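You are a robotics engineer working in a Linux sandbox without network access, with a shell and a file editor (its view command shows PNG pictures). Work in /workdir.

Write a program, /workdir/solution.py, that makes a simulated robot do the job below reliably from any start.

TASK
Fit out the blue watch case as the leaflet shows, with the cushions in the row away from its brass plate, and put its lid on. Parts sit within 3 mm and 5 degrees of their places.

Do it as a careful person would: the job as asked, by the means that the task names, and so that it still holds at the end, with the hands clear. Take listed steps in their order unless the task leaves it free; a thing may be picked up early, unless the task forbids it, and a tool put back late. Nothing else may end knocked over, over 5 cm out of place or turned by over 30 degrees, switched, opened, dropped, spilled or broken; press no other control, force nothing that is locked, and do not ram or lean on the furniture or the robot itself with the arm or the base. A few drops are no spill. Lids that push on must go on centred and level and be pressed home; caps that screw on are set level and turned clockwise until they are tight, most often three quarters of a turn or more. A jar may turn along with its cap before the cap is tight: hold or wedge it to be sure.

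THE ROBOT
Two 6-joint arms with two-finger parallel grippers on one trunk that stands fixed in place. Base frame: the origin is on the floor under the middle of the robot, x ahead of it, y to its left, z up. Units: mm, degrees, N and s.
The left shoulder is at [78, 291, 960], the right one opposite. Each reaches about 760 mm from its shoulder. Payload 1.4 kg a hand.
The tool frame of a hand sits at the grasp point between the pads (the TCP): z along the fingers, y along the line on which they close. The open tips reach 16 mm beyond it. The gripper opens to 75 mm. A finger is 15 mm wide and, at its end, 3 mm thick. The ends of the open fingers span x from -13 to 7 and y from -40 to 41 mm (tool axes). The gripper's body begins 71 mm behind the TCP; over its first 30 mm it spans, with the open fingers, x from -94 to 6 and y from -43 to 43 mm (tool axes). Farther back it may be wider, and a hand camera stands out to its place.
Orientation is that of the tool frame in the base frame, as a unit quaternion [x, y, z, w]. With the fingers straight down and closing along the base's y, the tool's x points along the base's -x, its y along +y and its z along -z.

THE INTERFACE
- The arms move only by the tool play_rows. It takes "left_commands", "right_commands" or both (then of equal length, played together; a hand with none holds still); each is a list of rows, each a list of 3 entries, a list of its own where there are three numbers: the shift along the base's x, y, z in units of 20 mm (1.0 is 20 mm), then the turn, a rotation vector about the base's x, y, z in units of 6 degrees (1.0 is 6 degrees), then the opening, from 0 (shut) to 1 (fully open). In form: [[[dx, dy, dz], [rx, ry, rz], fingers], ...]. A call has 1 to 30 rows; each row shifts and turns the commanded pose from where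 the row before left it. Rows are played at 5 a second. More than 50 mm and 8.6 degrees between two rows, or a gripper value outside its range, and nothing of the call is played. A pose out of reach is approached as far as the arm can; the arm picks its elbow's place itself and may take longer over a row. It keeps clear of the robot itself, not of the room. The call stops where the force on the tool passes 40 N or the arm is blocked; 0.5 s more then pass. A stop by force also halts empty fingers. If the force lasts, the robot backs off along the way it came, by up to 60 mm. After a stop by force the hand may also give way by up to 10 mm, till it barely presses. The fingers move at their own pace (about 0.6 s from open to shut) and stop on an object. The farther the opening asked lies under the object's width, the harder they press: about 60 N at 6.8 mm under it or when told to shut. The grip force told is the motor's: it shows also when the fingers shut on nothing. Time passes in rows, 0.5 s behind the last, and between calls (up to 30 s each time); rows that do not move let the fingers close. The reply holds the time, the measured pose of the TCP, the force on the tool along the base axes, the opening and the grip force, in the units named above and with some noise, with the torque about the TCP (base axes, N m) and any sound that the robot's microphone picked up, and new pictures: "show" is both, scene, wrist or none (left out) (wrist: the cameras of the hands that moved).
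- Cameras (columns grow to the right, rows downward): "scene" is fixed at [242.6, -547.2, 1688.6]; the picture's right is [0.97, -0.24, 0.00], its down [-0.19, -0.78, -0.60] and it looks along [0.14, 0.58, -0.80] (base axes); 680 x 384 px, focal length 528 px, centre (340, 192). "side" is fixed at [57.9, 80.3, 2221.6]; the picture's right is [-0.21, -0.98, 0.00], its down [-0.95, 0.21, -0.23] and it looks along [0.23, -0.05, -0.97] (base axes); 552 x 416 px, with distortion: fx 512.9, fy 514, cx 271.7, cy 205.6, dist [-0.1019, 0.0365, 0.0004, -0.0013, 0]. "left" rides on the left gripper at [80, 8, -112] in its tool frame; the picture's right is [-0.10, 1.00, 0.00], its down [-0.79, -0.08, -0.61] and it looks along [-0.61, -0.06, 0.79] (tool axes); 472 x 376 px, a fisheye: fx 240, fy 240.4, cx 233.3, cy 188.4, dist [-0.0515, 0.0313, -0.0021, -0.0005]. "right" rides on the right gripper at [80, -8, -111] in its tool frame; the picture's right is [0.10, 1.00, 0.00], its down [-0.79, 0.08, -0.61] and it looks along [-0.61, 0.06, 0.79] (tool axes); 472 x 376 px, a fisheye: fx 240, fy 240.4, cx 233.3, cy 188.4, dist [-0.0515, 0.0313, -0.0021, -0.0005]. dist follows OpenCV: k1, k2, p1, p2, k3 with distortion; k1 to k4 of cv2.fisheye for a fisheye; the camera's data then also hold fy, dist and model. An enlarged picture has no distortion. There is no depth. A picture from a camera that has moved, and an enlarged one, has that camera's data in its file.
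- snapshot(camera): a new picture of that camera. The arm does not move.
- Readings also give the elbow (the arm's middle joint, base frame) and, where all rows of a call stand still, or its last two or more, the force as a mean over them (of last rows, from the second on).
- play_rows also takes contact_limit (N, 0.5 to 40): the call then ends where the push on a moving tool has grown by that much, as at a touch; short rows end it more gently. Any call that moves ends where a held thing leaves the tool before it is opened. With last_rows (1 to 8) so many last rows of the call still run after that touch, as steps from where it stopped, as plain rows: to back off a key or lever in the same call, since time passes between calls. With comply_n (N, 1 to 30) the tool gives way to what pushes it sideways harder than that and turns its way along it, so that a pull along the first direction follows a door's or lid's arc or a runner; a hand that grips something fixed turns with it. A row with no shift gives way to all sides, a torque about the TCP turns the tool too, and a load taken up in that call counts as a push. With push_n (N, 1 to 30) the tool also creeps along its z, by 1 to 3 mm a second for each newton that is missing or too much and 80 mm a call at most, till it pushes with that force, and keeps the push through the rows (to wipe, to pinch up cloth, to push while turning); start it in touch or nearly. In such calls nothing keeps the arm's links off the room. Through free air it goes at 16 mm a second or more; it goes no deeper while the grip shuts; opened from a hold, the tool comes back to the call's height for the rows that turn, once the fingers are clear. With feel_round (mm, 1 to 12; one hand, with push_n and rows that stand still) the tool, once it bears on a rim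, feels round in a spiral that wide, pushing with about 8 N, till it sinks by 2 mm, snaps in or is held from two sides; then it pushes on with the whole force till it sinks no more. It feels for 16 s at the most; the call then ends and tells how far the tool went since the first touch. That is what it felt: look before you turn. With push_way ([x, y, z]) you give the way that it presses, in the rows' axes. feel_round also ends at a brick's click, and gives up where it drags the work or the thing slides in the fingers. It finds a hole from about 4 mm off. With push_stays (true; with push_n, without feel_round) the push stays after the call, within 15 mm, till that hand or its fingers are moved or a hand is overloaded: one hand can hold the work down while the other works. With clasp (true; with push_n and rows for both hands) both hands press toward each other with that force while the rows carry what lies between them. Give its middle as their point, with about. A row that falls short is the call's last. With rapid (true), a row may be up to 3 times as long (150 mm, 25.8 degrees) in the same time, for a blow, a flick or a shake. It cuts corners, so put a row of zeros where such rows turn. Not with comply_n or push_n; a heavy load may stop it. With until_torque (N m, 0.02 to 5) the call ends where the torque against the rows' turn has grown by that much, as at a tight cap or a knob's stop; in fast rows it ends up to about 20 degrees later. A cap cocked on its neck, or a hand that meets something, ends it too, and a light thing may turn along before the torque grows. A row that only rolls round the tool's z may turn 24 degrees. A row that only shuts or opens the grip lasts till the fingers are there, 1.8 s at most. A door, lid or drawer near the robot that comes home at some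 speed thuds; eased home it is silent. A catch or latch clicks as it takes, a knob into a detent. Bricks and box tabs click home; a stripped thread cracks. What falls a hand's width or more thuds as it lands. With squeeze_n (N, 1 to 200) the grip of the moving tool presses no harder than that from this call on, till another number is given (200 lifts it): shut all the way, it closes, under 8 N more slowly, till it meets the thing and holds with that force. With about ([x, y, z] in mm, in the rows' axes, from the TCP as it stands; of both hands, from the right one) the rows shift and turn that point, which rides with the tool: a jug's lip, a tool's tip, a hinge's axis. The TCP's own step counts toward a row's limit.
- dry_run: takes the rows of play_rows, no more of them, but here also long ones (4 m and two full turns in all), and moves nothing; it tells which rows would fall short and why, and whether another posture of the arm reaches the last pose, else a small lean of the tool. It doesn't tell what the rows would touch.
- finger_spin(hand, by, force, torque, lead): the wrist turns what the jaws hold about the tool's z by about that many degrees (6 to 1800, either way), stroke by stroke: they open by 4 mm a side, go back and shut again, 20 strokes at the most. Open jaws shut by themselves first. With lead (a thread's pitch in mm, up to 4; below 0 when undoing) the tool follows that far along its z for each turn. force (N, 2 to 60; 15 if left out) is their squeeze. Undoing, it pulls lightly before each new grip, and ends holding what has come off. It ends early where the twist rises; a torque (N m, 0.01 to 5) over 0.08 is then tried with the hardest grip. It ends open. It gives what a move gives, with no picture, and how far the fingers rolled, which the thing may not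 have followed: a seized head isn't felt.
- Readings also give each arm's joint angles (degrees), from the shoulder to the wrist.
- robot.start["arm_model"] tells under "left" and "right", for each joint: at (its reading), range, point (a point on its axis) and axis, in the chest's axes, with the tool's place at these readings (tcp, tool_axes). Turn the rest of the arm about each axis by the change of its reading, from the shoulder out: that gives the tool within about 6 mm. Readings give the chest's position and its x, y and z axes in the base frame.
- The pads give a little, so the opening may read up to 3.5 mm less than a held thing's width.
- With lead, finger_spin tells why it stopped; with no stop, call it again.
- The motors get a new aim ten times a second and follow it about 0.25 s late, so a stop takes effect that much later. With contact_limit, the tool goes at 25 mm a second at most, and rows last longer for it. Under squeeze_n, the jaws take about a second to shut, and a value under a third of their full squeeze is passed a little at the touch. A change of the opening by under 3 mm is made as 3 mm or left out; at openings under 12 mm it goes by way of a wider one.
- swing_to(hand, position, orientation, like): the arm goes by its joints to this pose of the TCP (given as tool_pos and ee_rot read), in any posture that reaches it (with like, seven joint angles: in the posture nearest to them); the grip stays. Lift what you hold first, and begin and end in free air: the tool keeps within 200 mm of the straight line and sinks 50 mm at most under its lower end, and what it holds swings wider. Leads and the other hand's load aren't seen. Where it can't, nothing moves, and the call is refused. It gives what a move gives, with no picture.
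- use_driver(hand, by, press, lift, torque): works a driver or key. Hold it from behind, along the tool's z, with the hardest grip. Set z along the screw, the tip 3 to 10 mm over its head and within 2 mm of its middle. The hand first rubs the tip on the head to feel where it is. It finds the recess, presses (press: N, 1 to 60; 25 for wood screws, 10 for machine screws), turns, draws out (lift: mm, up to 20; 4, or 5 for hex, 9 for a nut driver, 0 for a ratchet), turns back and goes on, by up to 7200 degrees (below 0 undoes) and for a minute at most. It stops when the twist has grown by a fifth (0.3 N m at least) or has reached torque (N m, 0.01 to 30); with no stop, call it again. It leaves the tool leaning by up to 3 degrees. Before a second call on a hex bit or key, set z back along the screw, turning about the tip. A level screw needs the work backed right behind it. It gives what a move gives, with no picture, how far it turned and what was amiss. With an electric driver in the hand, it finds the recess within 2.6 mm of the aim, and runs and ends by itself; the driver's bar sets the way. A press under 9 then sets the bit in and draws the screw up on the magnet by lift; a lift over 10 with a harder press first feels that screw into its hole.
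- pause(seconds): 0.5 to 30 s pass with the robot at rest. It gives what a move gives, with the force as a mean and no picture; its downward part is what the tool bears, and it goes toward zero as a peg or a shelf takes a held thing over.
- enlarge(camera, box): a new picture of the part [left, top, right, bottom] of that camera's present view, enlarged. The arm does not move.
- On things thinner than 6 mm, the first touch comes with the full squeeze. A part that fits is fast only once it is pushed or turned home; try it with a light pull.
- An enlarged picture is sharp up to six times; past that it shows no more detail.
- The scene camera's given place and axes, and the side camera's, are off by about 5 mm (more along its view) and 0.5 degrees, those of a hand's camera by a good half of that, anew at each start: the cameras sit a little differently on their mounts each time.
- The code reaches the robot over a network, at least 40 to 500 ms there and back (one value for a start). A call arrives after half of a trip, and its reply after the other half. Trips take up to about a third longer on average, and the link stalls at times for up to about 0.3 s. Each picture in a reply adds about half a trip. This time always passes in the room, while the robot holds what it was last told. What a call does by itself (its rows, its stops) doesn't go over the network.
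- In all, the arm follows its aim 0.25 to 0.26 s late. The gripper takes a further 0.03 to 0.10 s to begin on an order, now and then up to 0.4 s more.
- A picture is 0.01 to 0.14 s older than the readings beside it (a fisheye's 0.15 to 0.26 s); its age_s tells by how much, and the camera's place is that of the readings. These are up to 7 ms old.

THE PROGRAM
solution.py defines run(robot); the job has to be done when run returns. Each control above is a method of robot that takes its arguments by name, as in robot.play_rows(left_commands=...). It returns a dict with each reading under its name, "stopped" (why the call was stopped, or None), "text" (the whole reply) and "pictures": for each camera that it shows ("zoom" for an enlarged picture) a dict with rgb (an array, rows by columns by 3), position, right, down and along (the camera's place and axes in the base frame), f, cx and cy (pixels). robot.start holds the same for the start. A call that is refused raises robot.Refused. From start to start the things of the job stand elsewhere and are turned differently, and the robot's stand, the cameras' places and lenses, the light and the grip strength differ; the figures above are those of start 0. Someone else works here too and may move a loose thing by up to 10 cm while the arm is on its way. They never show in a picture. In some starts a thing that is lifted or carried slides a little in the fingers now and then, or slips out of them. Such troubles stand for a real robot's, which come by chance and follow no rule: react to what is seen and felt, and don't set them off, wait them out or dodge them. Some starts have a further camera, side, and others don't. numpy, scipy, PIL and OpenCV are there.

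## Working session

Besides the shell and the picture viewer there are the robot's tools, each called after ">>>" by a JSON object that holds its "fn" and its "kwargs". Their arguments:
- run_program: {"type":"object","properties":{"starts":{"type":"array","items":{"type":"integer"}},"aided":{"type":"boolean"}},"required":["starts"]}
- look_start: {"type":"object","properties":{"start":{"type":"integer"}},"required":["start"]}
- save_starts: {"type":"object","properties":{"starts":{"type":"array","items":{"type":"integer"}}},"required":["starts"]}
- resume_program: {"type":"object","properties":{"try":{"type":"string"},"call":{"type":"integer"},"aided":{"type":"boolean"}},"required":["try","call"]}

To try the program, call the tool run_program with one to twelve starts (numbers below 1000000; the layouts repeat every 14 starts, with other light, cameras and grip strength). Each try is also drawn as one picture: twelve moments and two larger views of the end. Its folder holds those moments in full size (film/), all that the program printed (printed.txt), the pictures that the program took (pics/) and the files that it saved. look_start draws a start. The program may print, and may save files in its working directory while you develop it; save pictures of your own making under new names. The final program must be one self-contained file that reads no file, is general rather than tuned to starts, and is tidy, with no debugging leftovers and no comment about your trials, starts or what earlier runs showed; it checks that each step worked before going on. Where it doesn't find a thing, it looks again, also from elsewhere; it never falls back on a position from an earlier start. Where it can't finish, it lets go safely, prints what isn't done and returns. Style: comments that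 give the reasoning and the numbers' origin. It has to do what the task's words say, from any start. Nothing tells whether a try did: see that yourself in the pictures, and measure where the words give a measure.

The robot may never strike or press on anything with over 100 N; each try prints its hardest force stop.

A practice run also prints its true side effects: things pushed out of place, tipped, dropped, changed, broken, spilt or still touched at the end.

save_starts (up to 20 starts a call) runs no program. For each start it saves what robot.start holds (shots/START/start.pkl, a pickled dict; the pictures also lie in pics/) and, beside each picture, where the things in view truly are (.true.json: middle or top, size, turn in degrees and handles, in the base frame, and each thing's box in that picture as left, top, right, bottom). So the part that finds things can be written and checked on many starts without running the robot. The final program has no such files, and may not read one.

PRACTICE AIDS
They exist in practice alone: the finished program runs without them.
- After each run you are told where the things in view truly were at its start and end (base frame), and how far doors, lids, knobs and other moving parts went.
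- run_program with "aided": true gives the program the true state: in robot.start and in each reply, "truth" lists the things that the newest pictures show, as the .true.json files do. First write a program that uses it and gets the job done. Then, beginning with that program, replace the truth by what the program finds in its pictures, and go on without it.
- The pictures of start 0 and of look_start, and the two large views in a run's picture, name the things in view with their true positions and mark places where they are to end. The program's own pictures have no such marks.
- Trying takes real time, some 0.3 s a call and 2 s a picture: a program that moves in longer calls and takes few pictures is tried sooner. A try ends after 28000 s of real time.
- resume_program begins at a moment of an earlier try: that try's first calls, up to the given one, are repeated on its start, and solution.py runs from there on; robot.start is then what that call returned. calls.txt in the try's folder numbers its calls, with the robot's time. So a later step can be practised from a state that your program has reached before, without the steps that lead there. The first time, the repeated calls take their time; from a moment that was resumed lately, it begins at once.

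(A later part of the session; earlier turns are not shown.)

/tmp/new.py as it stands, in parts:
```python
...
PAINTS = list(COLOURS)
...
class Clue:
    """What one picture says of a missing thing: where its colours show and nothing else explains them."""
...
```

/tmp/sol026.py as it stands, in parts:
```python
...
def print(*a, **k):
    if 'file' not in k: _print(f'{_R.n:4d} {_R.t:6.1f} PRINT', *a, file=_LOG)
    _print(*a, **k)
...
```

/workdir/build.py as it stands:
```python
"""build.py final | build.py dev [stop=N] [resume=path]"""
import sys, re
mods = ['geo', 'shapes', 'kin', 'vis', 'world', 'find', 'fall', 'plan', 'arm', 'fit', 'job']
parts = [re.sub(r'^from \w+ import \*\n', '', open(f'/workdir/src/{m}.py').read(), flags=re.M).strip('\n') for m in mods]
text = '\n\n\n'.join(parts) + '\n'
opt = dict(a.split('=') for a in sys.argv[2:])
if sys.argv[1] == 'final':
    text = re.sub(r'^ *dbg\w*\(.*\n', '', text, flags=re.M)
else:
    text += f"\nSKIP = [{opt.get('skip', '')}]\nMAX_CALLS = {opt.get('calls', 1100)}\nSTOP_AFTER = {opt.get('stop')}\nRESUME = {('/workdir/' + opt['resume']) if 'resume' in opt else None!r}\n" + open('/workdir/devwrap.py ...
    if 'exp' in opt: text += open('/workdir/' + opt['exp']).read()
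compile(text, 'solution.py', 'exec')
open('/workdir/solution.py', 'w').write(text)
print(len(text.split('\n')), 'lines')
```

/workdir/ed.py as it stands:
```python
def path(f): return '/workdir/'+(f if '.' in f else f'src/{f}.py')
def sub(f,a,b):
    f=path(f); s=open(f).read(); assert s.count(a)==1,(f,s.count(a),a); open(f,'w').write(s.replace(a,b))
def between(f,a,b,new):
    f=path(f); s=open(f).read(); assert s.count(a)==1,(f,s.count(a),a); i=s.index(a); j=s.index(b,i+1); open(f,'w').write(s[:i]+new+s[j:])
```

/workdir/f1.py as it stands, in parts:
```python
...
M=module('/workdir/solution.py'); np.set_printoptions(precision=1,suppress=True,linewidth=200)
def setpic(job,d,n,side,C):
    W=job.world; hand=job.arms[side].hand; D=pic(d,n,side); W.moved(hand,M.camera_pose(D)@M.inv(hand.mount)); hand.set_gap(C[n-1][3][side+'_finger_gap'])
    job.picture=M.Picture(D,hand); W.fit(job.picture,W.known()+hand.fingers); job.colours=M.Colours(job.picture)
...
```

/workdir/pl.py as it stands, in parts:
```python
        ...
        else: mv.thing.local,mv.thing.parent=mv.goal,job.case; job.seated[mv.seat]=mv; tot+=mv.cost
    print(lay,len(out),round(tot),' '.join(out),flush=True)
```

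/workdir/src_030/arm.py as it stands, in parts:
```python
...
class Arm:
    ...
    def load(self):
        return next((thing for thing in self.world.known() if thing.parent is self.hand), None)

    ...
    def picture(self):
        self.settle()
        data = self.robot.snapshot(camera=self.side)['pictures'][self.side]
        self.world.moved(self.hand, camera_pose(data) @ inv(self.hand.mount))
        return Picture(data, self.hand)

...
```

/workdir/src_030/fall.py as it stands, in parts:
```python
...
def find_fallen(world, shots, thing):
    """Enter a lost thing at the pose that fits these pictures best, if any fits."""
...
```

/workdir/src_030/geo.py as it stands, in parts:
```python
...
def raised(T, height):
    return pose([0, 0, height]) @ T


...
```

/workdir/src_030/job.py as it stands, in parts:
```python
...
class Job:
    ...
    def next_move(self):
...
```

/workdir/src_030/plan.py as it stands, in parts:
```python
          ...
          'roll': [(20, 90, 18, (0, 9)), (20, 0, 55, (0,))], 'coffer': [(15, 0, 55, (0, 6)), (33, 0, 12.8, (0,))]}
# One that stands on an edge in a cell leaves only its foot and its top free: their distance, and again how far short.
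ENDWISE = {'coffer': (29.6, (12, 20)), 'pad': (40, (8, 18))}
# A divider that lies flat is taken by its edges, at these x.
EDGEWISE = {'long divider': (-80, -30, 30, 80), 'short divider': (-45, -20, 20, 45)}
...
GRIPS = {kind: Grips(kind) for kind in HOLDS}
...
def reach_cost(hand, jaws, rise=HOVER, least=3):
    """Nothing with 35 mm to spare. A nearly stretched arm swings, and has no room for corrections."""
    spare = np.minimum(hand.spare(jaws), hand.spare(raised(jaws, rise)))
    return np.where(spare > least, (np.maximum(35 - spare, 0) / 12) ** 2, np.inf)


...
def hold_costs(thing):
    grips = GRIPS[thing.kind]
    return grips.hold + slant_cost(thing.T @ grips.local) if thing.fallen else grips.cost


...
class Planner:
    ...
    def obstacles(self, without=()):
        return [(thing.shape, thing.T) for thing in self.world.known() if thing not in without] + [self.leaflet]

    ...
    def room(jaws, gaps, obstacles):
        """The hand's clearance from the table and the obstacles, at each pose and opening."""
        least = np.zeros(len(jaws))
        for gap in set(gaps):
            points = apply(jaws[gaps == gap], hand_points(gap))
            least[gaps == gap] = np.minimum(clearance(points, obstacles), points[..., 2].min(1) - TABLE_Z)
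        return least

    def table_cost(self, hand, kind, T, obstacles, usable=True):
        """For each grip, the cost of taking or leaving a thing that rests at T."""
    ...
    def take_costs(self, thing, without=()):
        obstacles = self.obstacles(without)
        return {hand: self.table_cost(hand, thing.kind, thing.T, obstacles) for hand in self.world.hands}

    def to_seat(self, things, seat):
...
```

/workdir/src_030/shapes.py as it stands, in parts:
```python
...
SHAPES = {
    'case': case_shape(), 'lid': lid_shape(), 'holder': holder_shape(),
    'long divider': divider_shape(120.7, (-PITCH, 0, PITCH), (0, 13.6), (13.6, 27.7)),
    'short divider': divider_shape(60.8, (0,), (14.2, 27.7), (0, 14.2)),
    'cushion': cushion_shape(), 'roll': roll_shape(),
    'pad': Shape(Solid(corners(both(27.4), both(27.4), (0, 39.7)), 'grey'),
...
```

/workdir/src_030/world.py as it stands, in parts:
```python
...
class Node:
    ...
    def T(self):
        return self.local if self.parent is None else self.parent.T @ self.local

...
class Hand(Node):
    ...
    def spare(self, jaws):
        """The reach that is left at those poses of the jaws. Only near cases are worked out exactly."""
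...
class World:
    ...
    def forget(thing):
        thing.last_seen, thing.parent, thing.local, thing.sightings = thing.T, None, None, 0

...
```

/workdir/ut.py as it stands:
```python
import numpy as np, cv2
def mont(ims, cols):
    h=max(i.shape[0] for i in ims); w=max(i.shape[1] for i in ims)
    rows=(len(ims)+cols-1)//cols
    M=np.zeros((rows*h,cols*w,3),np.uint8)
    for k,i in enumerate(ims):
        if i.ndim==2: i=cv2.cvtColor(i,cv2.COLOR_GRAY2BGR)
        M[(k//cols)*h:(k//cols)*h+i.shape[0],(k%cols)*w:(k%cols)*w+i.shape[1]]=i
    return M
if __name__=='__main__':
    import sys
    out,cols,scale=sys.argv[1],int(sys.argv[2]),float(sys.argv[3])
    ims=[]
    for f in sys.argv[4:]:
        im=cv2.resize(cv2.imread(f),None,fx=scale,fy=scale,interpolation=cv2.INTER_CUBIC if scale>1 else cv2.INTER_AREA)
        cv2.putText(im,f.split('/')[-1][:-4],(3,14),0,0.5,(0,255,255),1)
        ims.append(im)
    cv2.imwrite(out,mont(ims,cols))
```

View /workdir/v/p314.png

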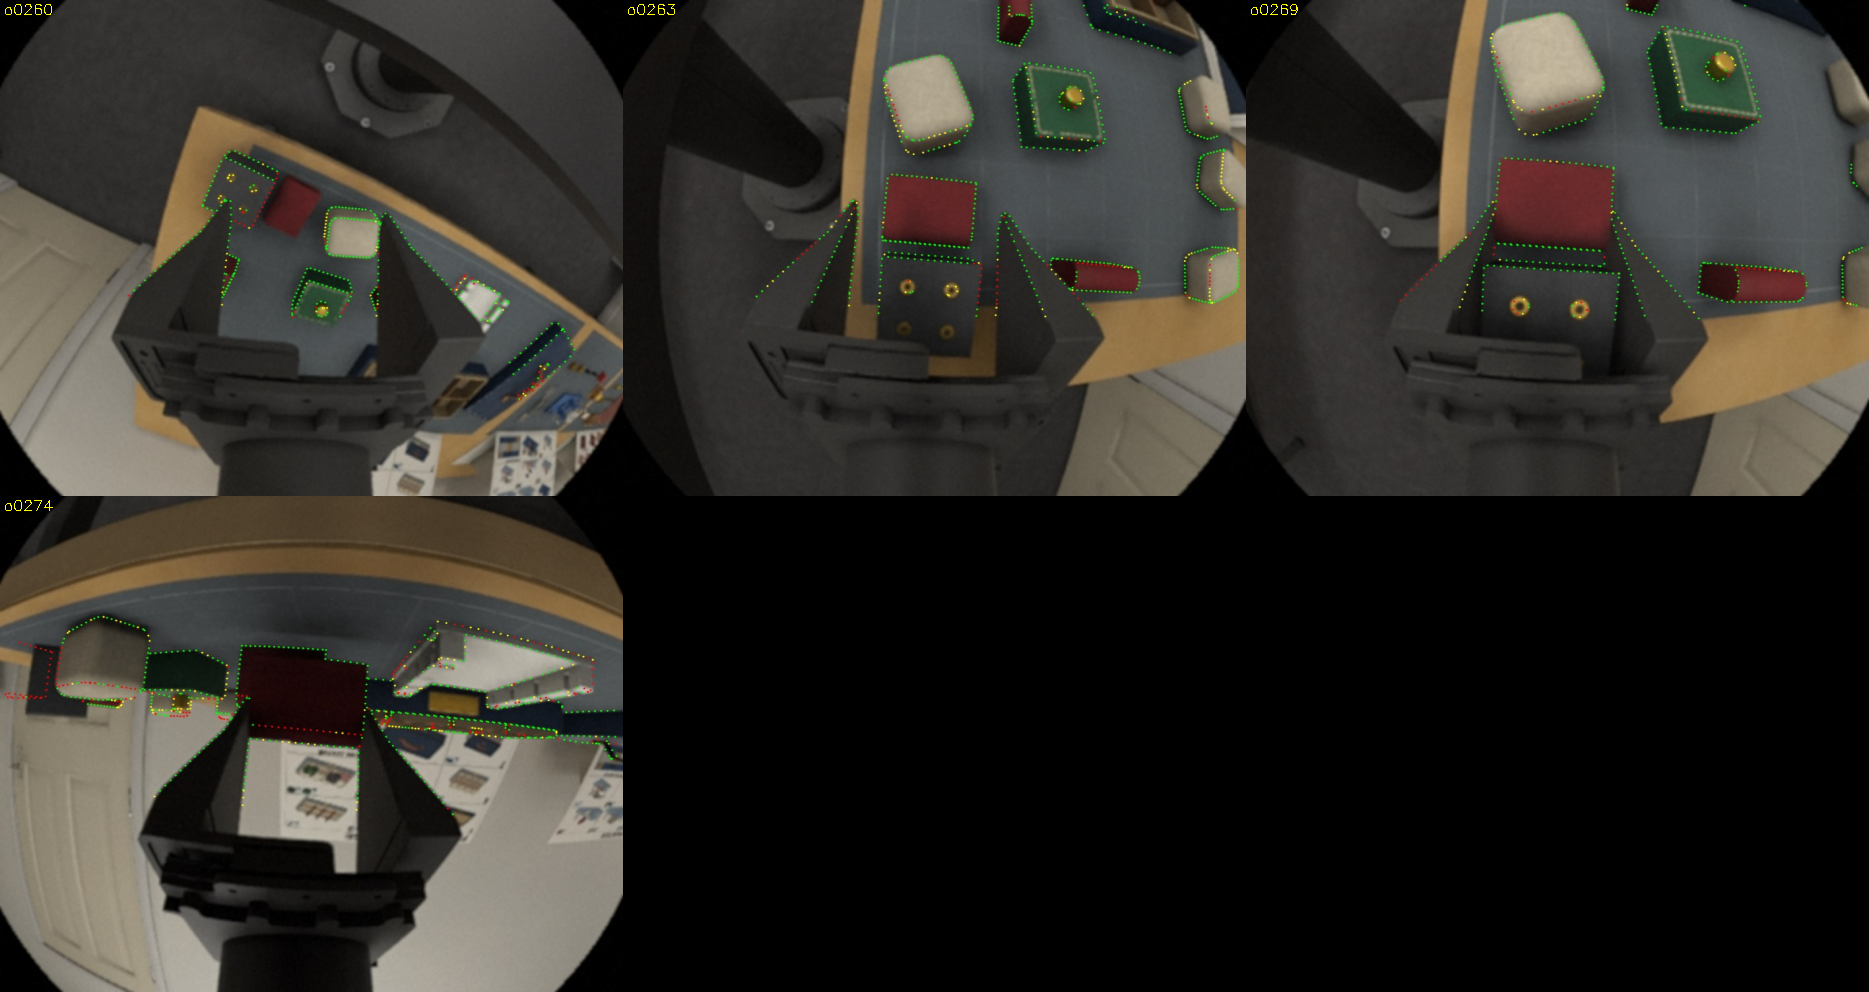

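```bash
cd /workdir && sed -n 47,170p src/fall.py; cat src/find.py
```

```text
class Clue:
    """What one picture says of a missing thing: where its colours show and nothing else explains them."""

    def __init__(self, world, colours, shape):
        self.picture = picture = colours.picture
        self.eye = picture.camera[:3, 3]
        rays = picture.rays(np.stack(np.meshgrid(*map(np.arange, picture.size)), 2).reshape(-1, 2))
        depth, _, paint, _ = cast(self.eye, rays, world.bodies(picture.hand))
        self.behind = (self.eye + rays * depth[:, None]).reshape(picture.rgb.shape)
        self.depth, paint = depth.reshape(colours.free.shape), paint.reshape(colours.free.shape)
        explained = np.max([maximum_filter(paint == p, 5) * colours.likeness(p) for p in np.unique(paint)]
                           + [(paint == 0) * colours.likeness(PAINTS.index('wood'))], 0)
        self.gain = np.zeros((len(PAINTS),) + paint.shape, np.float32)
        for p in {solid.paint for solid in shape.solids}:
            like = colours.likeness(p)
            self.gain[p] = (like - np.maximum(explained, 0.6 - like)) * colours.free

    def cover(self, X, normals, paints):
        """For sets of surface points: about 1 where they hide as many such pixels as the thing does on average."""
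        uv, inside = self.picture.pixels(X)
        u, v = np.moveaxis(np.rint(uv).astype(int) * inside[..., None], 2, 0)
        nearer = (self.eye[2] - TABLE_Z) / (self.eye[2] - X[..., 2])
        area = 4 * np.maximum(dot(normals, unit(self.eye - X)), 0) * nearer ** 2
        return np.mean(area * inside * (norm(X - self.eye) < self.depth[v, u] + 2) * self.gain[paints, v, u], 1)

    def spots(self, paint, near):
        """The points behind the plainest patches of that paint, each with its weight."""
        gain = np.maximum(self.gain[paint], 0) * np.exp(-0.5 * (norm(self.behind - near) / 200) ** 2)
        gain = cv2.GaussianBlur(gain, (0, 0), 8)
        peaks = np.argwhere((gain == maximum_filter(gain, 41)) & (gain > 0.02))
        return [(gain[v, u], self.behind[v, u], self.eye) for v, u in peaks]


class Search:
    """Tries many poses. A good one rests on something, and agrees with the clues of all the pictures."""

    def __init__(self, world, shots, thing):
        self.world, self.thing, self.shots = world, thing, shots
        self.clues = [Clue(world, colours, thing.shape) for colours in shots]
        self.points, self.normals, self.paints = thing.shape.skin(250, world.rng)
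        down = unit(np.dstack([PLAN, np.full(PLAN.shape[:2], -1e5)])).reshape(-1, 3)
        self.ground = (1e5 + cast(1e5 * UP, down, world.known())[0] * down[:, 2]).reshape(PLAN.shape[:2])

    def ground_under(self, X):
        cells = np.clip(np.rint((X[..., :2] - PLAN[0, 0]) / CELL).astype(int), 0, np.array(self.ground.shape) - 1)
        return self.ground[cells[..., 0], cells[..., 1]]

    def merit(self, poses):
        X, normals = apply(poses, self.points), self.normals @ np.swapaxes(poses[:, :3, :3], 1, 2)
        above = X[..., 2] - self.ground_under(X)
        floating, sunk = np.maximum(above.min(1) - 3, 0), np.clip(-above - 1, 0, 8).mean(1)
        return np.mean([clue.cover(X, normals, self.paints) for clue in self.clues], 0) - floating / 50 - sunk / 5

    def spots(self):
        """The three likeliest places, each with the eye that it was seen from."""
        spots, kept = [s for clue in self.clues for s in clue.spots(self.paints[0], self.thing.last_seen[:3, 3])], []
        for _, spot, eye in sorted(spots, key=lambda each: -each[0]):
            if all(norm(spot - other) > 50 for other, _ in kept):
                kept.append((spot, eye))
        return kept[:3]

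    def poses(self, spot, eye):
        """The best poses before a spot: many are drawn, and the best of them climb by ever smaller steps."""
        rng, shape = self.world.rng, self.thing.shape
        middles = spot + np.outer(rng.uniform(0, 70, 3000), unit(eye - spot))
        middles += rng.normal(0, norm(shape.high - shape.low) / 8, (3000, 3)) * [1, 1, 0]
        tilts = rng.normal(size=(3000, 3)) * [1, 1, 0] * rng.choice([10, 30, 90], (3000, 1))
        poses = pose(middles, rot(tilts) @ rot(np.outer(rng.uniform(0, 360, 3000), UP)))
        from_middle = pose(-shape.centre)
        poses = poses[np.argsort(-self.merit(poses @ from_middle))[:28]]
        for step in np.geomspace(1, 0.15, 12):
            twists = rng.normal(size=(len(poses), 40, 6)) * rng.uniform(0, step, (len(poses), 40, 6))
            twists[:, 0] = 0
            trials = nudged(poses[:, None], twists * np.repeat([9, 35], 3))
            merits = self.merit(trials.reshape(-1, 4, 4) @ from_middle).reshape(trials.shape[:2])
            best = np.argsort(-merits.max(1))[:-2]
            poses = trials[best, merits[best].argmax(1)]
        return poses[self.merit(poses @ from_middle) > 0.1] @ from_middle

    def fitted(self, T):
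        """That pose fitted to the edges, with the share of them that fit, if at least two pictures show it."""
        world, thing, before = self.world, self.thing, self.world.save()
        for spread in (3, 2, 1.5):
            # With only the table under it, a thing that is nearly flat lies flat.
            if lies_flat(thing.shape, T, 12) and np.mean(self.ground_under(apply(T, self.points)) > TABLE_Z + 2) < 0.1:
                T = laid_down(thing.shape, T)
            world.set(thing, T, None, leeway(thing.shape, T, spread, 2 * spread))
            pictures = [colours.picture for colours in self.shots if colours.shown([thing]) > 0.4]
            for picture in pictures:
                world.fit(picture, [thing])
                world.loosen(thing, leeway(thing.shape, T, 0.5, 0.5))       # each picture's own error
            T = thing.T
        matches = np.array([world.match(picture, [thing]) for picture in pictures]).reshape(-1, 2)
        world.restore(before)
        return T, np.average(matches[:, 0], weights=matches[:, 1]) if (matches[:, 1] > 12).sum() > 1 else 0.0

    def worth(self, fit):
        """Edges count most, then colours. In doubt, a thing is upright, and flat on the table."""
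        T, share = fit
        return share + self.merit(T[None])[0] / 2 + 0.03 * T[2, 2] + 0.08 * lies_flat(self.thing.shape, T)


def find_fallen(world, shots, thing):
    """Enter a lost thing at the pose that fits these pictures best, if any fits."""
    before, shape, starts = world.save(), thing.shape, []
    if thing.local is not None:
        starts.append(thing.T)
        world.forget(thing)
    search = Search(world, shots, thing)
    starts += [T @ turn for spot in search.spots() for T in search.poses(*spot) for turn in overturns(shape)[::2]]
    fits = [search.fitted(T) for T in starts]
    fits += [search.fitted(laid_down(shape, T)) for T, share in fits if share > FOUND and not lies_flat(shape, T)]
    T, share = max(fits, key=search.worth, default=(None, 0))
    dbg('search', thing.kind, len(shots), len(fits), share, *(() if T is None else (apply(T, shape.centre), T[2, :3] * 10)))
    world.restore(before)
    if share > (FOUND + SURE) / 2:
        if thing.kind == 'cushion':     # it looks alike on four of its sides
            T = max(T @ overturns(shape, [0, 1, 0]), key=lambda T: T[2, 2])
        world.set(thing, T, None, leeway(shape, T, 2, 4))
        thing.sightings = 1
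        for colours in shots if thing.kind != 'cushion' else ():
            overturn(world, colours, thing)
from world import *
# ------------------------------------------------------------------------------------------------
# Finding a thing whose place is unknown: colour proposes places, the edges decide
# ------------------------------------------------------------------------------------------------

CELL = 3.0      # mm, of the plan view
PLAN = np.stack(np.meshgrid(np.arange(150, 960, CELL), np.arange(-560, 720, CELL), indexing='ij'), 2)
SYMMETRY = {'pad': 90, 'coffer': 90, 'holder': 360}     # the others look alike after half a turn
SMALL = ('cushion', 'roll', 'pad', 'coffer')
FOUND, SURE = 0.65, 0.8     # shares of fitting edges; a wrong pose mostly gives under 0.5


def on_plan(picture, image, height):
    """An image laid out on the level plane at that height above the table."""
    uv, inside = picture.pixels(np.dstack([PLAN, np.full(PLAN.shape[:2], TABLE_Z + height)]))
    return sample(image, uv), inside


class Colours:
    """A picture's colours, balanced on the cutting mat, and which of its pixels show the hand."""

    def __init__(self, picture):
        self.picture, hand = picture, picture.hand
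        uv = np.stack(np.meshgrid(*map(np.arange, picture.size // 2)), 2) * 2.0
        owner = cast(picture.camera[:3, 3], picture.rays(uv.reshape(-1, 2)), hand.fingers + [hand.palm])[1]
        self.free = cv2.resize((owner < 0).reshape(uv.shape[:2]).astype(np.float32), tuple(picture.size))
        smooth = cv2.GaussianBlur(picture.rgb, (0, 0), 0.7)
        seen, inside = on_plan(picture, np.dstack([smooth, self.free]), 0)
        table = seen[inside & (seen[..., 3] > 0.5) & (PLAN[..., 0] > 280) & (PLAN[..., 0] < 700), :3]
        mat = np.array(COLOURS['mat'], float)
        for _ in range(8):      # the commonest colour near the mat's
            weight = np.exp(-0.5 * norm((features(table) - features(mat)) / [0.25, 0.12, 0.06]) ** 2)
            mat = (weight @ table + mat) / (weight.sum() + 1)
        self.features = features(smooth * (COLOURS['mat'] / mat))
        ground = sum(np.exp(-0.5 * norm((self.features - features(COLOURS[paint])) / spread) ** 2)
                     for paint, spread in (('mat', [0.3, 0.06, 0.04]), ('wood', [0.3, 0.12, 0.08])))
        seen, inside = on_plan(picture, np.dstack([ground, self.free]), 0)
        self.ground = (inside & (seen > [0.4, 0.5]).all(2)).astype(np.float32)

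    def likeness(self, paint, seen=None):
        """From 0 to 1: could the pixels show that paint, in shade or light, in glare or blurred with the mat?"""
        seen = self.features if seen is None else seen
        top = np.array(COLOURS[PAINTS[paint]], float)
        misses = [norm((seen - look) / np.r_[0.25, [0.07 + 0.2 * norm(look[1:])] * 2])
                  for look in features([0.46 * top, 0.7 * top, top, top + 50, 0.6 * top + 35])]
        return np.exp(-0.5 * np.min(misses, 0) ** 2).astype(np.float32)

    def shown(self, family):
        """The share of these things that lies in the picture and is not behind the hand."""
        spread = np.array(corners(*[(0.1, 0.3, 0.5, 0.7, 0.9)] * 3))
        points = [apply(thing.T, thing.shape.low + spread * (thing.shape.high - thing.shape.low)) for thing in family]
        uv, inside = self.picture.pixels(np.array(points))
        return np.mean(sample(self.free, uv) * inside)

    def covered(self, world, family, count):
        """Of so many spots round these things, those that should show them, with their paints and normals."""
        picture, bodies = self.picture, world.bodies(self.picture.hand)
        uv = picture.pixels(np.vstack([apply(thing.T, thing.shape.points) for thing in family]))[0]
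        uv = world.rng.uniform(*np.clip([uv.min(0), uv.max(0)], 0, picture.size - 1), (count, 2))
        _, owner, paint, normal = cast(picture.camera[:3, 3], picture.rays(uv), bodies)
        own = np.isin(owner, [bodies.index(thing) for thing in family])
        return sample(self.features, uv[None])[0][own], sample(picture.rgb, uv[None])[0][own], paint[own], normal[own]

    def agreement(self, world, family):
        """How well the pixels that these things should cover have their colours."""
        seen, _, paint, _ = self.covered(world, family, 500)
        return sum(self.likeness(p, seen[paint == p]).sum() for p in set(paint)) / (len(paint) + 1)

    def unexplained(self, world, thing):
        """What a thing's paints and the light on its faces leave over of its pixels, as a logarithm."""
        _, rgb, paint, normal = self.covered(world, [thing], 10000)
        causes = np.c_[normal, paint[:, None] == np.arange(len(PAINTS))]
        return np.log(np.mean(norm(rgb - causes @ np.linalg.lstsq(causes, rgb, rcond=None)[0])))

    def plate_side(self, world, case):
        """A vector toward the side of the case that shows the brass plate, or away from a side that is plain blue."""
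        eye, found = self.picture.camera[:3, 3], np.zeros(3)
        for side in both(1):
            points = apply(case.T, corners((-14, 0, 14), (side * 67.5,), (13, 16, 19)))
            rays, outward = unit(points - eye), side * case.T[:3, 1]
            uv, inside = self.picture.pixels(points)
            shown = inside & (rays @ outward < -0.25)
            shown &= cast(eye, rays, world.bodies(self.picture.hand))[0] > norm(points - eye) - 2
            seen = sample(self.features, uv[None])[0]
            brass, blue = (self.likeness(PAINTS.index(paint), seen) for paint in ('brass', 'blue'))
            found += outward * np.mean(shown * (brass - blue / 2))
        return found


def proposals(colours, family, turns):
    """Likely places (x, y, yaw) of a family that now stands at the origin, by its colours from above."""
    points = np.vstack([apply(thing.T, thing.shape.points) for thing in family])
    half = int(norm(points[:, :2]).max() / CELL) + 6
    grid = np.stack(np.meshgrid(*[np.arange(-3 * half - 1, 3 * half + 2) * CELL / 3] * 2, indexing='ij'), 2)
    eye = UP * 20000
    spots = np.dstack([grid, np.full(grid.shape[:2], TABLE_Z + 20)]).reshape(-1, 3)
    paints = cast(eye, unit(spots - eye), family)[2].reshape(grid.shape[:2])
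    window = maximum_filter(paints > 0, 29)
    contrast, filled = np.zeros((2, len(turns)) + PLAN.shape[:2], np.float32)

    def matched(plan, kernel, yaw):
        turned = cv2.warpAffine(kernel, cv2.getRotationMatrix2D((3 * half + 1,) * 2, yaw, 1), kernel.shape)
        coarse = cv2.resize(turned, (2 * half + 1,) * 2, interpolation=cv2.INTER_AREA) * 9
        return cv2.filter2D(plan, -1, coarse, borderType=cv2.BORDER_CONSTANT)

    for paint in np.unique(paints[paints > 0]):
        # A painted solid is seen with its sides, so it is looked for somewhat under its top.
        highest = max((apply(thing.T, solid.points)[:, 2] for thing in family for solid in thing.shape.solids
                       if solid.paint == paint), key=np.max)
        plan, inside = on_plan(colours.picture, np.dstack([colours.likeness(paint), colours.free]),
                               0.7 * highest.max() + 0.3 * highest.min() - TABLE_Z)
        plan = np.where(inside & (plan[..., 1] > 0.5), plan[..., 0], 0.2)     # what is hidden may be either
        painted = paints == paint
        around = window & ~maximum_filter(painted, 9)
        for k, yaw in enumerate(turns):
            filled[k] += matched(plan, painted / np.count_nonzero(paints), yaw)
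            if PAINTS[paint] != 'grey':     # which is too like the mat to stand out
                contrast[k] += matched(plan, painted / painted.sum() - around / around.sum(), yaw)
    score = contrast * filled ** 2
    best = score.max(0) * (cv2.blur(colours.ground, (2 * half + 15,) * 2) > 0.15)      # on the table only
    best *= norm(PLAN - colours.picture.camera[:2, 3]) < 480        # farther off, a cushion is under 20 pixels wide
    peaks = np.argwhere((best == maximum_filter(best, 11)) & (best > max(0.02, 0.15 * best.max())))
    return [(*PLAN[i, j], turns[score[:, i, j].argmax()]) for i, j in sorted(peaks, key=lambda at: -best[tuple(at)])]


def level(shift, turn):
    """Spreads for a thing that rests on something level."""
    return np.array([shift, shift, 0.1, 0.1, 0.1, turn])


def find(world, colours, thing):
    """Look for a thing all over the picture, and enter it if it is there."""
    picture, period = colours.picture, SYMMETRY.get(thing.kind, 180)
    before = world.save()
    others = [other for other in world.known() if other.kind == thing.kind or thing.kind in SMALL and not other.parent]

    def vacant(place):
        """No other thing stands there."""
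        places = [(apply(inv(other.T), np.r_[place[:2], TABLE_Z]), other.shape) for other in others]
        return all((abs(local[:2]) > np.maximum(shape.high[:2], 15)).any() for local, shape in places)

    # Of the turns that look alike, those nearest to the last one seen are tried: the case's two ends differ.
    first = 0 if thing.last_seen is None else yaw_of(thing.last_seen) - period / 2
    thing.local = pose(UP * TABLE_Z)
    family, small = world.family(thing), thing.kind in SMALL
    places = list(filter(vacant, proposals(colours, family, first + np.arange(0, period, 10))))
    best, state = FOUND, before
    for x, y, yaw in places[:8]:
        # The colours tell little about a small thing's turn, or which way round the holder stands.
        for turn in range(0, period, 45 if small else 180):
            world.restore(before)
            world.set(thing, pose([x, y, TABLE_Z], yaw=yaw + turn), None, level(5, 12) if small else level(7, 4))
            world.tie(thing, picture)
            if colours.shown(family) < 0.7:
                continue
            world.fit(picture, family)
            share, count = world.match(picture, family)
            if (share > best and count > (15 if small else 50) and vacant(thing.T[:, 3])
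                    and colours.agreement(world, family) > 0.35):
                best, state = share, world.save()
        if best > (FOUND if small else SURE):      # a big thing can half fit when it is laid across itself
            break
    world.restore(state)
    return state is not before
```

```bash
cd /workdir && python3 build.py dev; cat > /tmp/t3.py <<'E'
import sys; sys.path.insert(0,'/workdir')
from f1 import *
import copy
d='/workdir/runs/030_start316'; C={c[0]:c for c in pickle.load(open(d+'/calls.pkl','rb'))}
job=load(M,d,593); W=job.world; th=[p for p in job.parts if isinstance(p.parent,M.Hand)][0]; th.shape=M.SHAPES['roll']; W.forget(th); sh=[]
for n in range(594,604):
    if C[n][1]=='snapshot':
        setpic(job,d,n,C[n][2]['camera'],C); job.picture.hand=copy.deepcopy(job.picture.hand); sh.append(job.colours); print(n)
M.find_fallen(W,sh,th); np.set_printoptions(precision=2); print(th.T)
P=job.planner; G=M.GRIPS['roll']
for h in W.hands:
    jaws=th.T@G.local; sl=M.hold_costs(th); r=M.reach_cost(h,jaws); room=P.room(jaws,G.opening,P.obstacles())
    for i in np.flatnonzero(np.isfinite(sl)):
        if h.kind=='right': print(i,G.width[i],jaws[i][:3,3],jaws[i][:3,2],jaws[i][:3,0],'spare',h.spare(jaws[i][None]),h.spare(M.raised(jaws[i],45)[None]),'room %.1f'%room[i])
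E
python3 /tmp/t3.py
```

```text
2321 lines
599
603
[[   0.     -1.     -0.01  696.57]
 [  -0.      0.01   -1.   -186.08]
 [   1.      0.     -0.    748.98]
 [   0.      0.      0.      1.  ]]
148 55 [ 696.53 -192.22  756.98] [-0.01 -0.87 -0.5 ] [-0.   -0.5   0.87] spare [-206.67] [-202.] room -40.6
149 55 [ 696.52 -193.82  759.26] [-0.01 -0.77 -0.64] [-0.   -0.64  0.77] spare [-186.73] [-184.31] room -20.1
150 55 [ 696.5  -195.79  761.24] [-0.01 -0.64 -0.77] [-0.01 -0.77  0.64] spare [-169.06] [-168.64] room -5.9
151 55 [ 696.49 -198.08  762.84] [-0.   -0.5  -0.87] [-0.01 -0.87  0.5 ] spare [-153.31] [-154.65] room -5.0
152 55 [ 696.47 -200.6   764.01] [-0.   -0.34 -0.94] [-0.01 -0.94  0.34] spare [-139.35] [-142.18] room 3.2
153 55 [ 696.45 -203.3   764.74] [-0.   -0.17 -0.98] [-0.01 -0.98  0.17] spare [-127.19] [-131.19] room 8.0
154 55 [ 696.43 -206.08  764.98] [-0.  0. -1.] [-0.01 -1.   -0.  ] spare [-116.96] [-121.75] room 8.0
155 55 [ 696.4  -208.85  764.74] [ 0.    0.17 -0.98] [-0.01 -0.98 -0.17] spare [-108.8] [-114.01] room 7.9
156 55 [ 696.38 -211.55  764.01] [ 0.    0.34 -0.94] [-0.01 -0.94 -0.34] spare [-102.93] [-108.13] room 6.8
157 55 [ 696.36 -214.08  762.84] [ 0.    0.5  -0.87] [-0.01 -0.87 -0.5 ] spare [-99.57] [-104.32] room 5.9
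158 55 [ 696.35 -216.36  761.24] [ 0.    0.64 -0.77] [-0.01 -0.77 -0.64] spare [-98.96] [-102.85] room 5.0
159 55 [ 696.33 -218.33  759.26] [ 0.01  0.77 -0.64] [-0.01 -0.64 -0.77] spare [-101.51] [-104.16] room 4.2
160 55 [ 696.32 -219.93  756.98] [ 0.01  0.87 -0.5 ] [-0.   -0.5  -0.87] spare [-108.05] [-109.08] room -20.9
178 55 [ 696.27 -226.2   756.49] [ 0.01  0.88 -0.47] [0.   0.47 0.88] spare [-130.95] [-126.05] room -44.6
179 55 [ 696.28 -225.18  758.16] [ 0.01  0.82 -0.57] [0.   0.57 0.82] spare [-121.79] [-118.46] room -30.5
180 55 [ 696.29 -223.97  759.69] [ 0.01  0.74 -0.67] [0.01 0.67 0.74] spare [-114.6] [-112.76] room -15.8
181 55 [ 696.3  -222.78  760.87] [ 0.    0.67 -0.74] [0.01 0.74 0.67] spare [-109.7] [-109.07] room -3.0
182 55 [ 696.31 -221.48  761.92] [ 0.    0.59 -0.81] [0.01 0.81 0.59] spare [-105.84] [-106.35] room 6.0
183 55 [ 696.32 -220.08  762.84] [ 0.    0.5  -0.87] [0.01 0.87 0.5 ] spare [-102.98] [-104.53] room 6.5
184 55 [ 696.33 -218.58  763.6 ] [ 0.    0.41 -0.91] [0.01 0.91 0.41] spare [-101.08] [-103.56] room 6.9
189 55 [ 696.21 -234.2   756.49] [ 0.01  0.88 -0.47] [0.   0.47 0.88] spare [-133.66] [-128.76] room -44.6
190 55 [ 696.22 -233.18  758.16] [ 0.01  0.82 -0.57] [0.   0.57 0.82] spare [-124.1] [-120.76] room -30.5
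191 55 [ 696.23 -231.97  759.69] [ 0.01  0.74 -0.67] [0.01 0.67 0.74] spare [-116.54] [-114.69] room -15.8
192 55 [ 696.24 -230.78  760.87] [ 0.    0.67 -0.74] [0.01 0.74 0.67] spare [-111.34] [-110.71] room -3.0
193 55 [ 696.25 -229.48  761.92] [ 0.    0.59 -0.81] [0.01 0.81 0.59] spare [-107.19] [-107.69] room 5.0
194 55 [ 696.26 -228.08  762.84] [ 0.    0.5  -0.87] [0.01 0.87 0.5 ] spare [-104.02] [-105.56] room 5.0
195 55 [ 696.27 -226.58  763.6 ] [ 0.    0.41 -0.91] [0.01 0.91 0.41] spare [-101.82] [-104.29] room 5.0
293 55 [ 696.32 -219.93  756.98] [ 0.01  0.87 -0.5 ] [0.   0.5  0.87] spare [-126.2] [-121.76] room -40.6
294 55 [ 696.33 -218.33  759.26] [ 0.01  0.77 -0.64] [0.01 0.64 0.77] spare [-115.01] [-112.75] room -20.1
295 55 [ 696.35 -216.36  761.24] [ 0.    0.64 -0.77] [0.01 0.77 0.64] spare [-107.21] [-106.97] room 1.4
296 55 [ 696.36 -214.08  762.84] [ 0.    0.5  -0.87] [0.01 0.87 0.5 ] spare [-102.26] [-103.81] room 6.5
297 55 [ 696.38 -211.55  764.01] [ 0.    0.34 -0.94] [0.01 0.94 0.34] spare [-100.02] [-103.06] room 7.3
298 55 [ 696.4  -208.85  764.74] [ 0.    0.17 -0.98] [0.01 0.98 0.17] spare [-100.44] [-104.61] room 8.0
299 55 [ 696.43 -206.08  764.98] [-0.  0. -1.] [0.01 1.   0.  ] spare [-103.51] [-108.41] room 8.0
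300 55 [ 696.45 -203.3   764.74] [-0.   -0.17 -0.98] [ 0.01  0.98 -0.17] spare [-109.22] [-114.43] room 7.9
301 55 [ 696.47 -200.6   764.01] [-0.   -0.34 -0.94] [ 0.01  0.94 -0.34] spare [-117.57] [-122.64] room 6.8
302 55 [ 696.49 -198.08  762.84] [-0.   -0.5  -0.87] [ 0.01  0.87 -0.5 ] spare [-128.59] [-133.09] room 5.9
303 55 [ 696.5  -195.79  761.24] [-0.01 -0.64 -0.77] [ 0.01  0.77 -0.64] spare [-142.41] [-145.92] room 5.0
304 55 [ 696.52 -193.82  759.26] [-0.01 -0.77 -0.64] [ 0.    0.64 -0.77] spare [-159.31] [-161.42] room 4.2
305 55 [ 696.53 -192.22  756.98] [-0.01 -0.87 -0.5 ] [ 0.    0.5  -0.87] spare [-179.71] [-179.98] room -20.9
```

```bash
cd /workdir && grep -n "def roll_shape" -A8 src/shapes.py; cat > /tmp/e4.py <<'E'
from ed import *
sub('plan', """# One that stands on an edge in a cell leaves only its foot and its top free: their distance, and again how far short.
ENDWISE = {'coffer': (29.6, (12, 20)), 'pad': (40, (8, 18))}
""", """# Where none of these will do, the jaws close on its foot and its top: their distance, and again how far short.
ENDWISE = {'coffer': (29.6, (12, 20)), 'pad': (39.7, (8, 18)), 'roll': (40, (0, 4))}
""")
sub('plan', """        obstacles = self.obstacles(without)
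        return {hand: self.table_cost(hand, thing.kind, thing.T, obstacles) for hand in self.world.hands}
""", """        \"\"\"For each hand and grip, the cost of taking a thing. The jaws must not close on a neighbour as well.\"\"\"
        grips, obstacles = GRIPS[thing.kind], self.obstacles(without)
        alone = self.room(thing.T @ grips.local, grips.width, self.obstacles([thing, *without])) > 1.5
        return {hand: self.table_cost(hand, thing.kind, thing.T, obstacles, alone) for hand in self.world.hands}
""")
E
PYTHONPATH=/workdir python3 /tmp/e4.py; python3 build.py dev; sed -i '/^for h in W.hands/,$d' /tmp/t3.py; cat >> /tmp/t3.py <<'E'
P.doubts={(h,kind):np.zeros(len(M.GRIPS[kind].cost)) for h in job.world.hands for kind in M.GRIPS}
for k in range(3):
    t=time.time(); m=job.next_move(); print(m.thing.kind,m.hand.kind,m.cost,m.width,m.seat,'\n',m.goal,(th.T@m.local)[:3,2],m.then,time.time()-t)
    if m.seat is not None: break
    m.thing.local=m.goal
E
python3 /tmp/t3.py
```

```text
118:def roll_shape(radius=9.0):
119-    crown = [(radius * np.cos(a), 41.2 - radius + radius * np.sin(a)) for a in np.linspace(0, np.pi, 13)]
120-    return Shape(Solid(prism(crown + [(-radius, 0), (radius, 0)], both(27.5)), 'red'))
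121-
122-
123-def lid_shape():
124-    """The strap is 16 wide and 4 thick, and arches 27 above the lid."""
125-    arch = [(61, 32.5), (44, 32.5), (29, 50.3), (0, 55.5)]
126-    links = [[(side * x, z - down) for x, z in ends for down in (0, 4)]
2323 lines
599
603
[[   0.     -1.     -0.01  696.57]
 [  -0.      0.01   -1.   -186.08]
 [   1.      0.     -0.    748.98]
 [   0.      0.      0.      1.  ]]
roll right 24.623211311741425 40 None 
 [[  -0.     -0.63   -0.77  501.15]
 [  -0.      0.77   -0.63 -242.12]
 [   1.      0.     -0.    749.  ]
 [   0.      0.      0.      1.  ]] [ 0.71 -0.01 -0.71] None 2.2894864082336426
roll right 13.28730202493723 55 None 
 [[ -0.93  -0.38   0.   375.15]
 [  0.38  -0.93   0.   -99.48]
 [  0.     0.     1.   740.  ]
 [  0.     0.     0.     1.  ]] [ 0.59  0.48 -0.64] None 2.9424052238464355
roll left 2.3822314049586777 18 10 
 [[  1.   0.   0. -90.]
 [  0.   1.   0. -30.]
 [  0.   0.   1.   6.]
 [  0.   0.   0.   1.]] [-0.13 -0.32 -0.94] None 0.2048962116241455
```

```bash
cd /workdir && cat > /tmp/e5.py <<'E'
from ed import *
sub('plan', "'roll': (40, (0, 4))}", "'roll': (41.2, (0, 4))}")
E
PYTHONPATH=/workdir python3 /tmp/e5.py; python3 build.py final; cp solution.py /tmp/new2.py; python3 build.py dev
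sed -e "s/    print(lay,len(out)/    job.parts[-1].parent=None; job.parts[-1].local=pose([400,900,740]); out=['redo']+['%s %.0f'%(mv.thing.kind[:3],job.planner.to_seat([mv.thing],k).cost) for k,mv in job.seated.items() if mv.thing.kind in SMALL]\n    print(lay,len(out)/" pl.py > /tmp/pl2.py
(OMP_NUM_THREADS=1 python3 pl.py /tmp/new2.py $(seq 0 13) > /tmp/pl_new2.txt 2>&1;  OMP_NUM_THREADS=1 python3 /tmp/pl2.py /tmp/new.py 0 7 11 > /tmp/r1.txt 2>&1; OMP_NUM_THREADS=1 python3 /tmp/pl2.py /tmp/new2.py 0 7 11 > /tmp/r2.txt 2>&1 ) &
cat > /tmp/t4.py <<'E'
import sys; sys.path.insert(0,'/workdir')
from f1 import *
import copy
d='/workdir/runs/030_start314'; C={c[0]:c for c in pickle.load(open(d+'/calls.pkl','rb'))}
job=load(M,d,719); W=job.world; th=job.parts[11]; sh=[]; ims=[]
for n in range(720,746):
    if C[n][1]=='snapshot':
        setpic(job,d,n,C[n][2]['camera'],C); job.picture.hand=copy.deepcopy(job.picture.hand); sh.append(job.colours); print(n)
        cl=M.Clue(W,job.colours,th.shape); g=cl.gain[M.PAINTS.index('grey')]
        G=np.dstack([np.clip(-g,0,1),np.clip(g,0,1),np.clip(g,0,1)])*255
        ims.append(np.hstack([job.picture.rgb[...,::-1],G,cv2.resize(np.dstack([job.colours.ground[::-1,::-1]*255]*3),(590,376))]).astype(np.uint8))
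cv2.imwrite('v/g314.png',np.vstack(ims[:4]))
E
OMP_NUM_THREADS=1 python3 /tmp/t4.py
```

```text
2199 lines
2323 lines
729
732
736
739
742
745
```

View /workdir/v/g314.png

```text
The path /workdir/v/g314.png does not exist. Please provide a valid path.
```

```bash
cd /workdir && ls /tmp/v /tmp/g314* v/g314* 2>&1 | head; grep -n chdir replay.py inhand.py f1.py; sed -i "s#'v/g314.png'#'/workdir/v/g314.png'#" /tmp/t4.py; OMP_NUM_THREADS=1 python3 /tmp/t4.py
```

```text
ls: cannot access '/tmp/v': No such file or directory
ls: cannot access '/tmp/g314*': No such file or directory
ls: cannot access 'v/g314*': No such file or directory
replay.py:22:    os.makedirs('/tmp/rp%d'%os.getpid(),exist_ok=True); os.chdir('/tmp/rp%d'%os.getpid())
729
732
736
739
742
745
```

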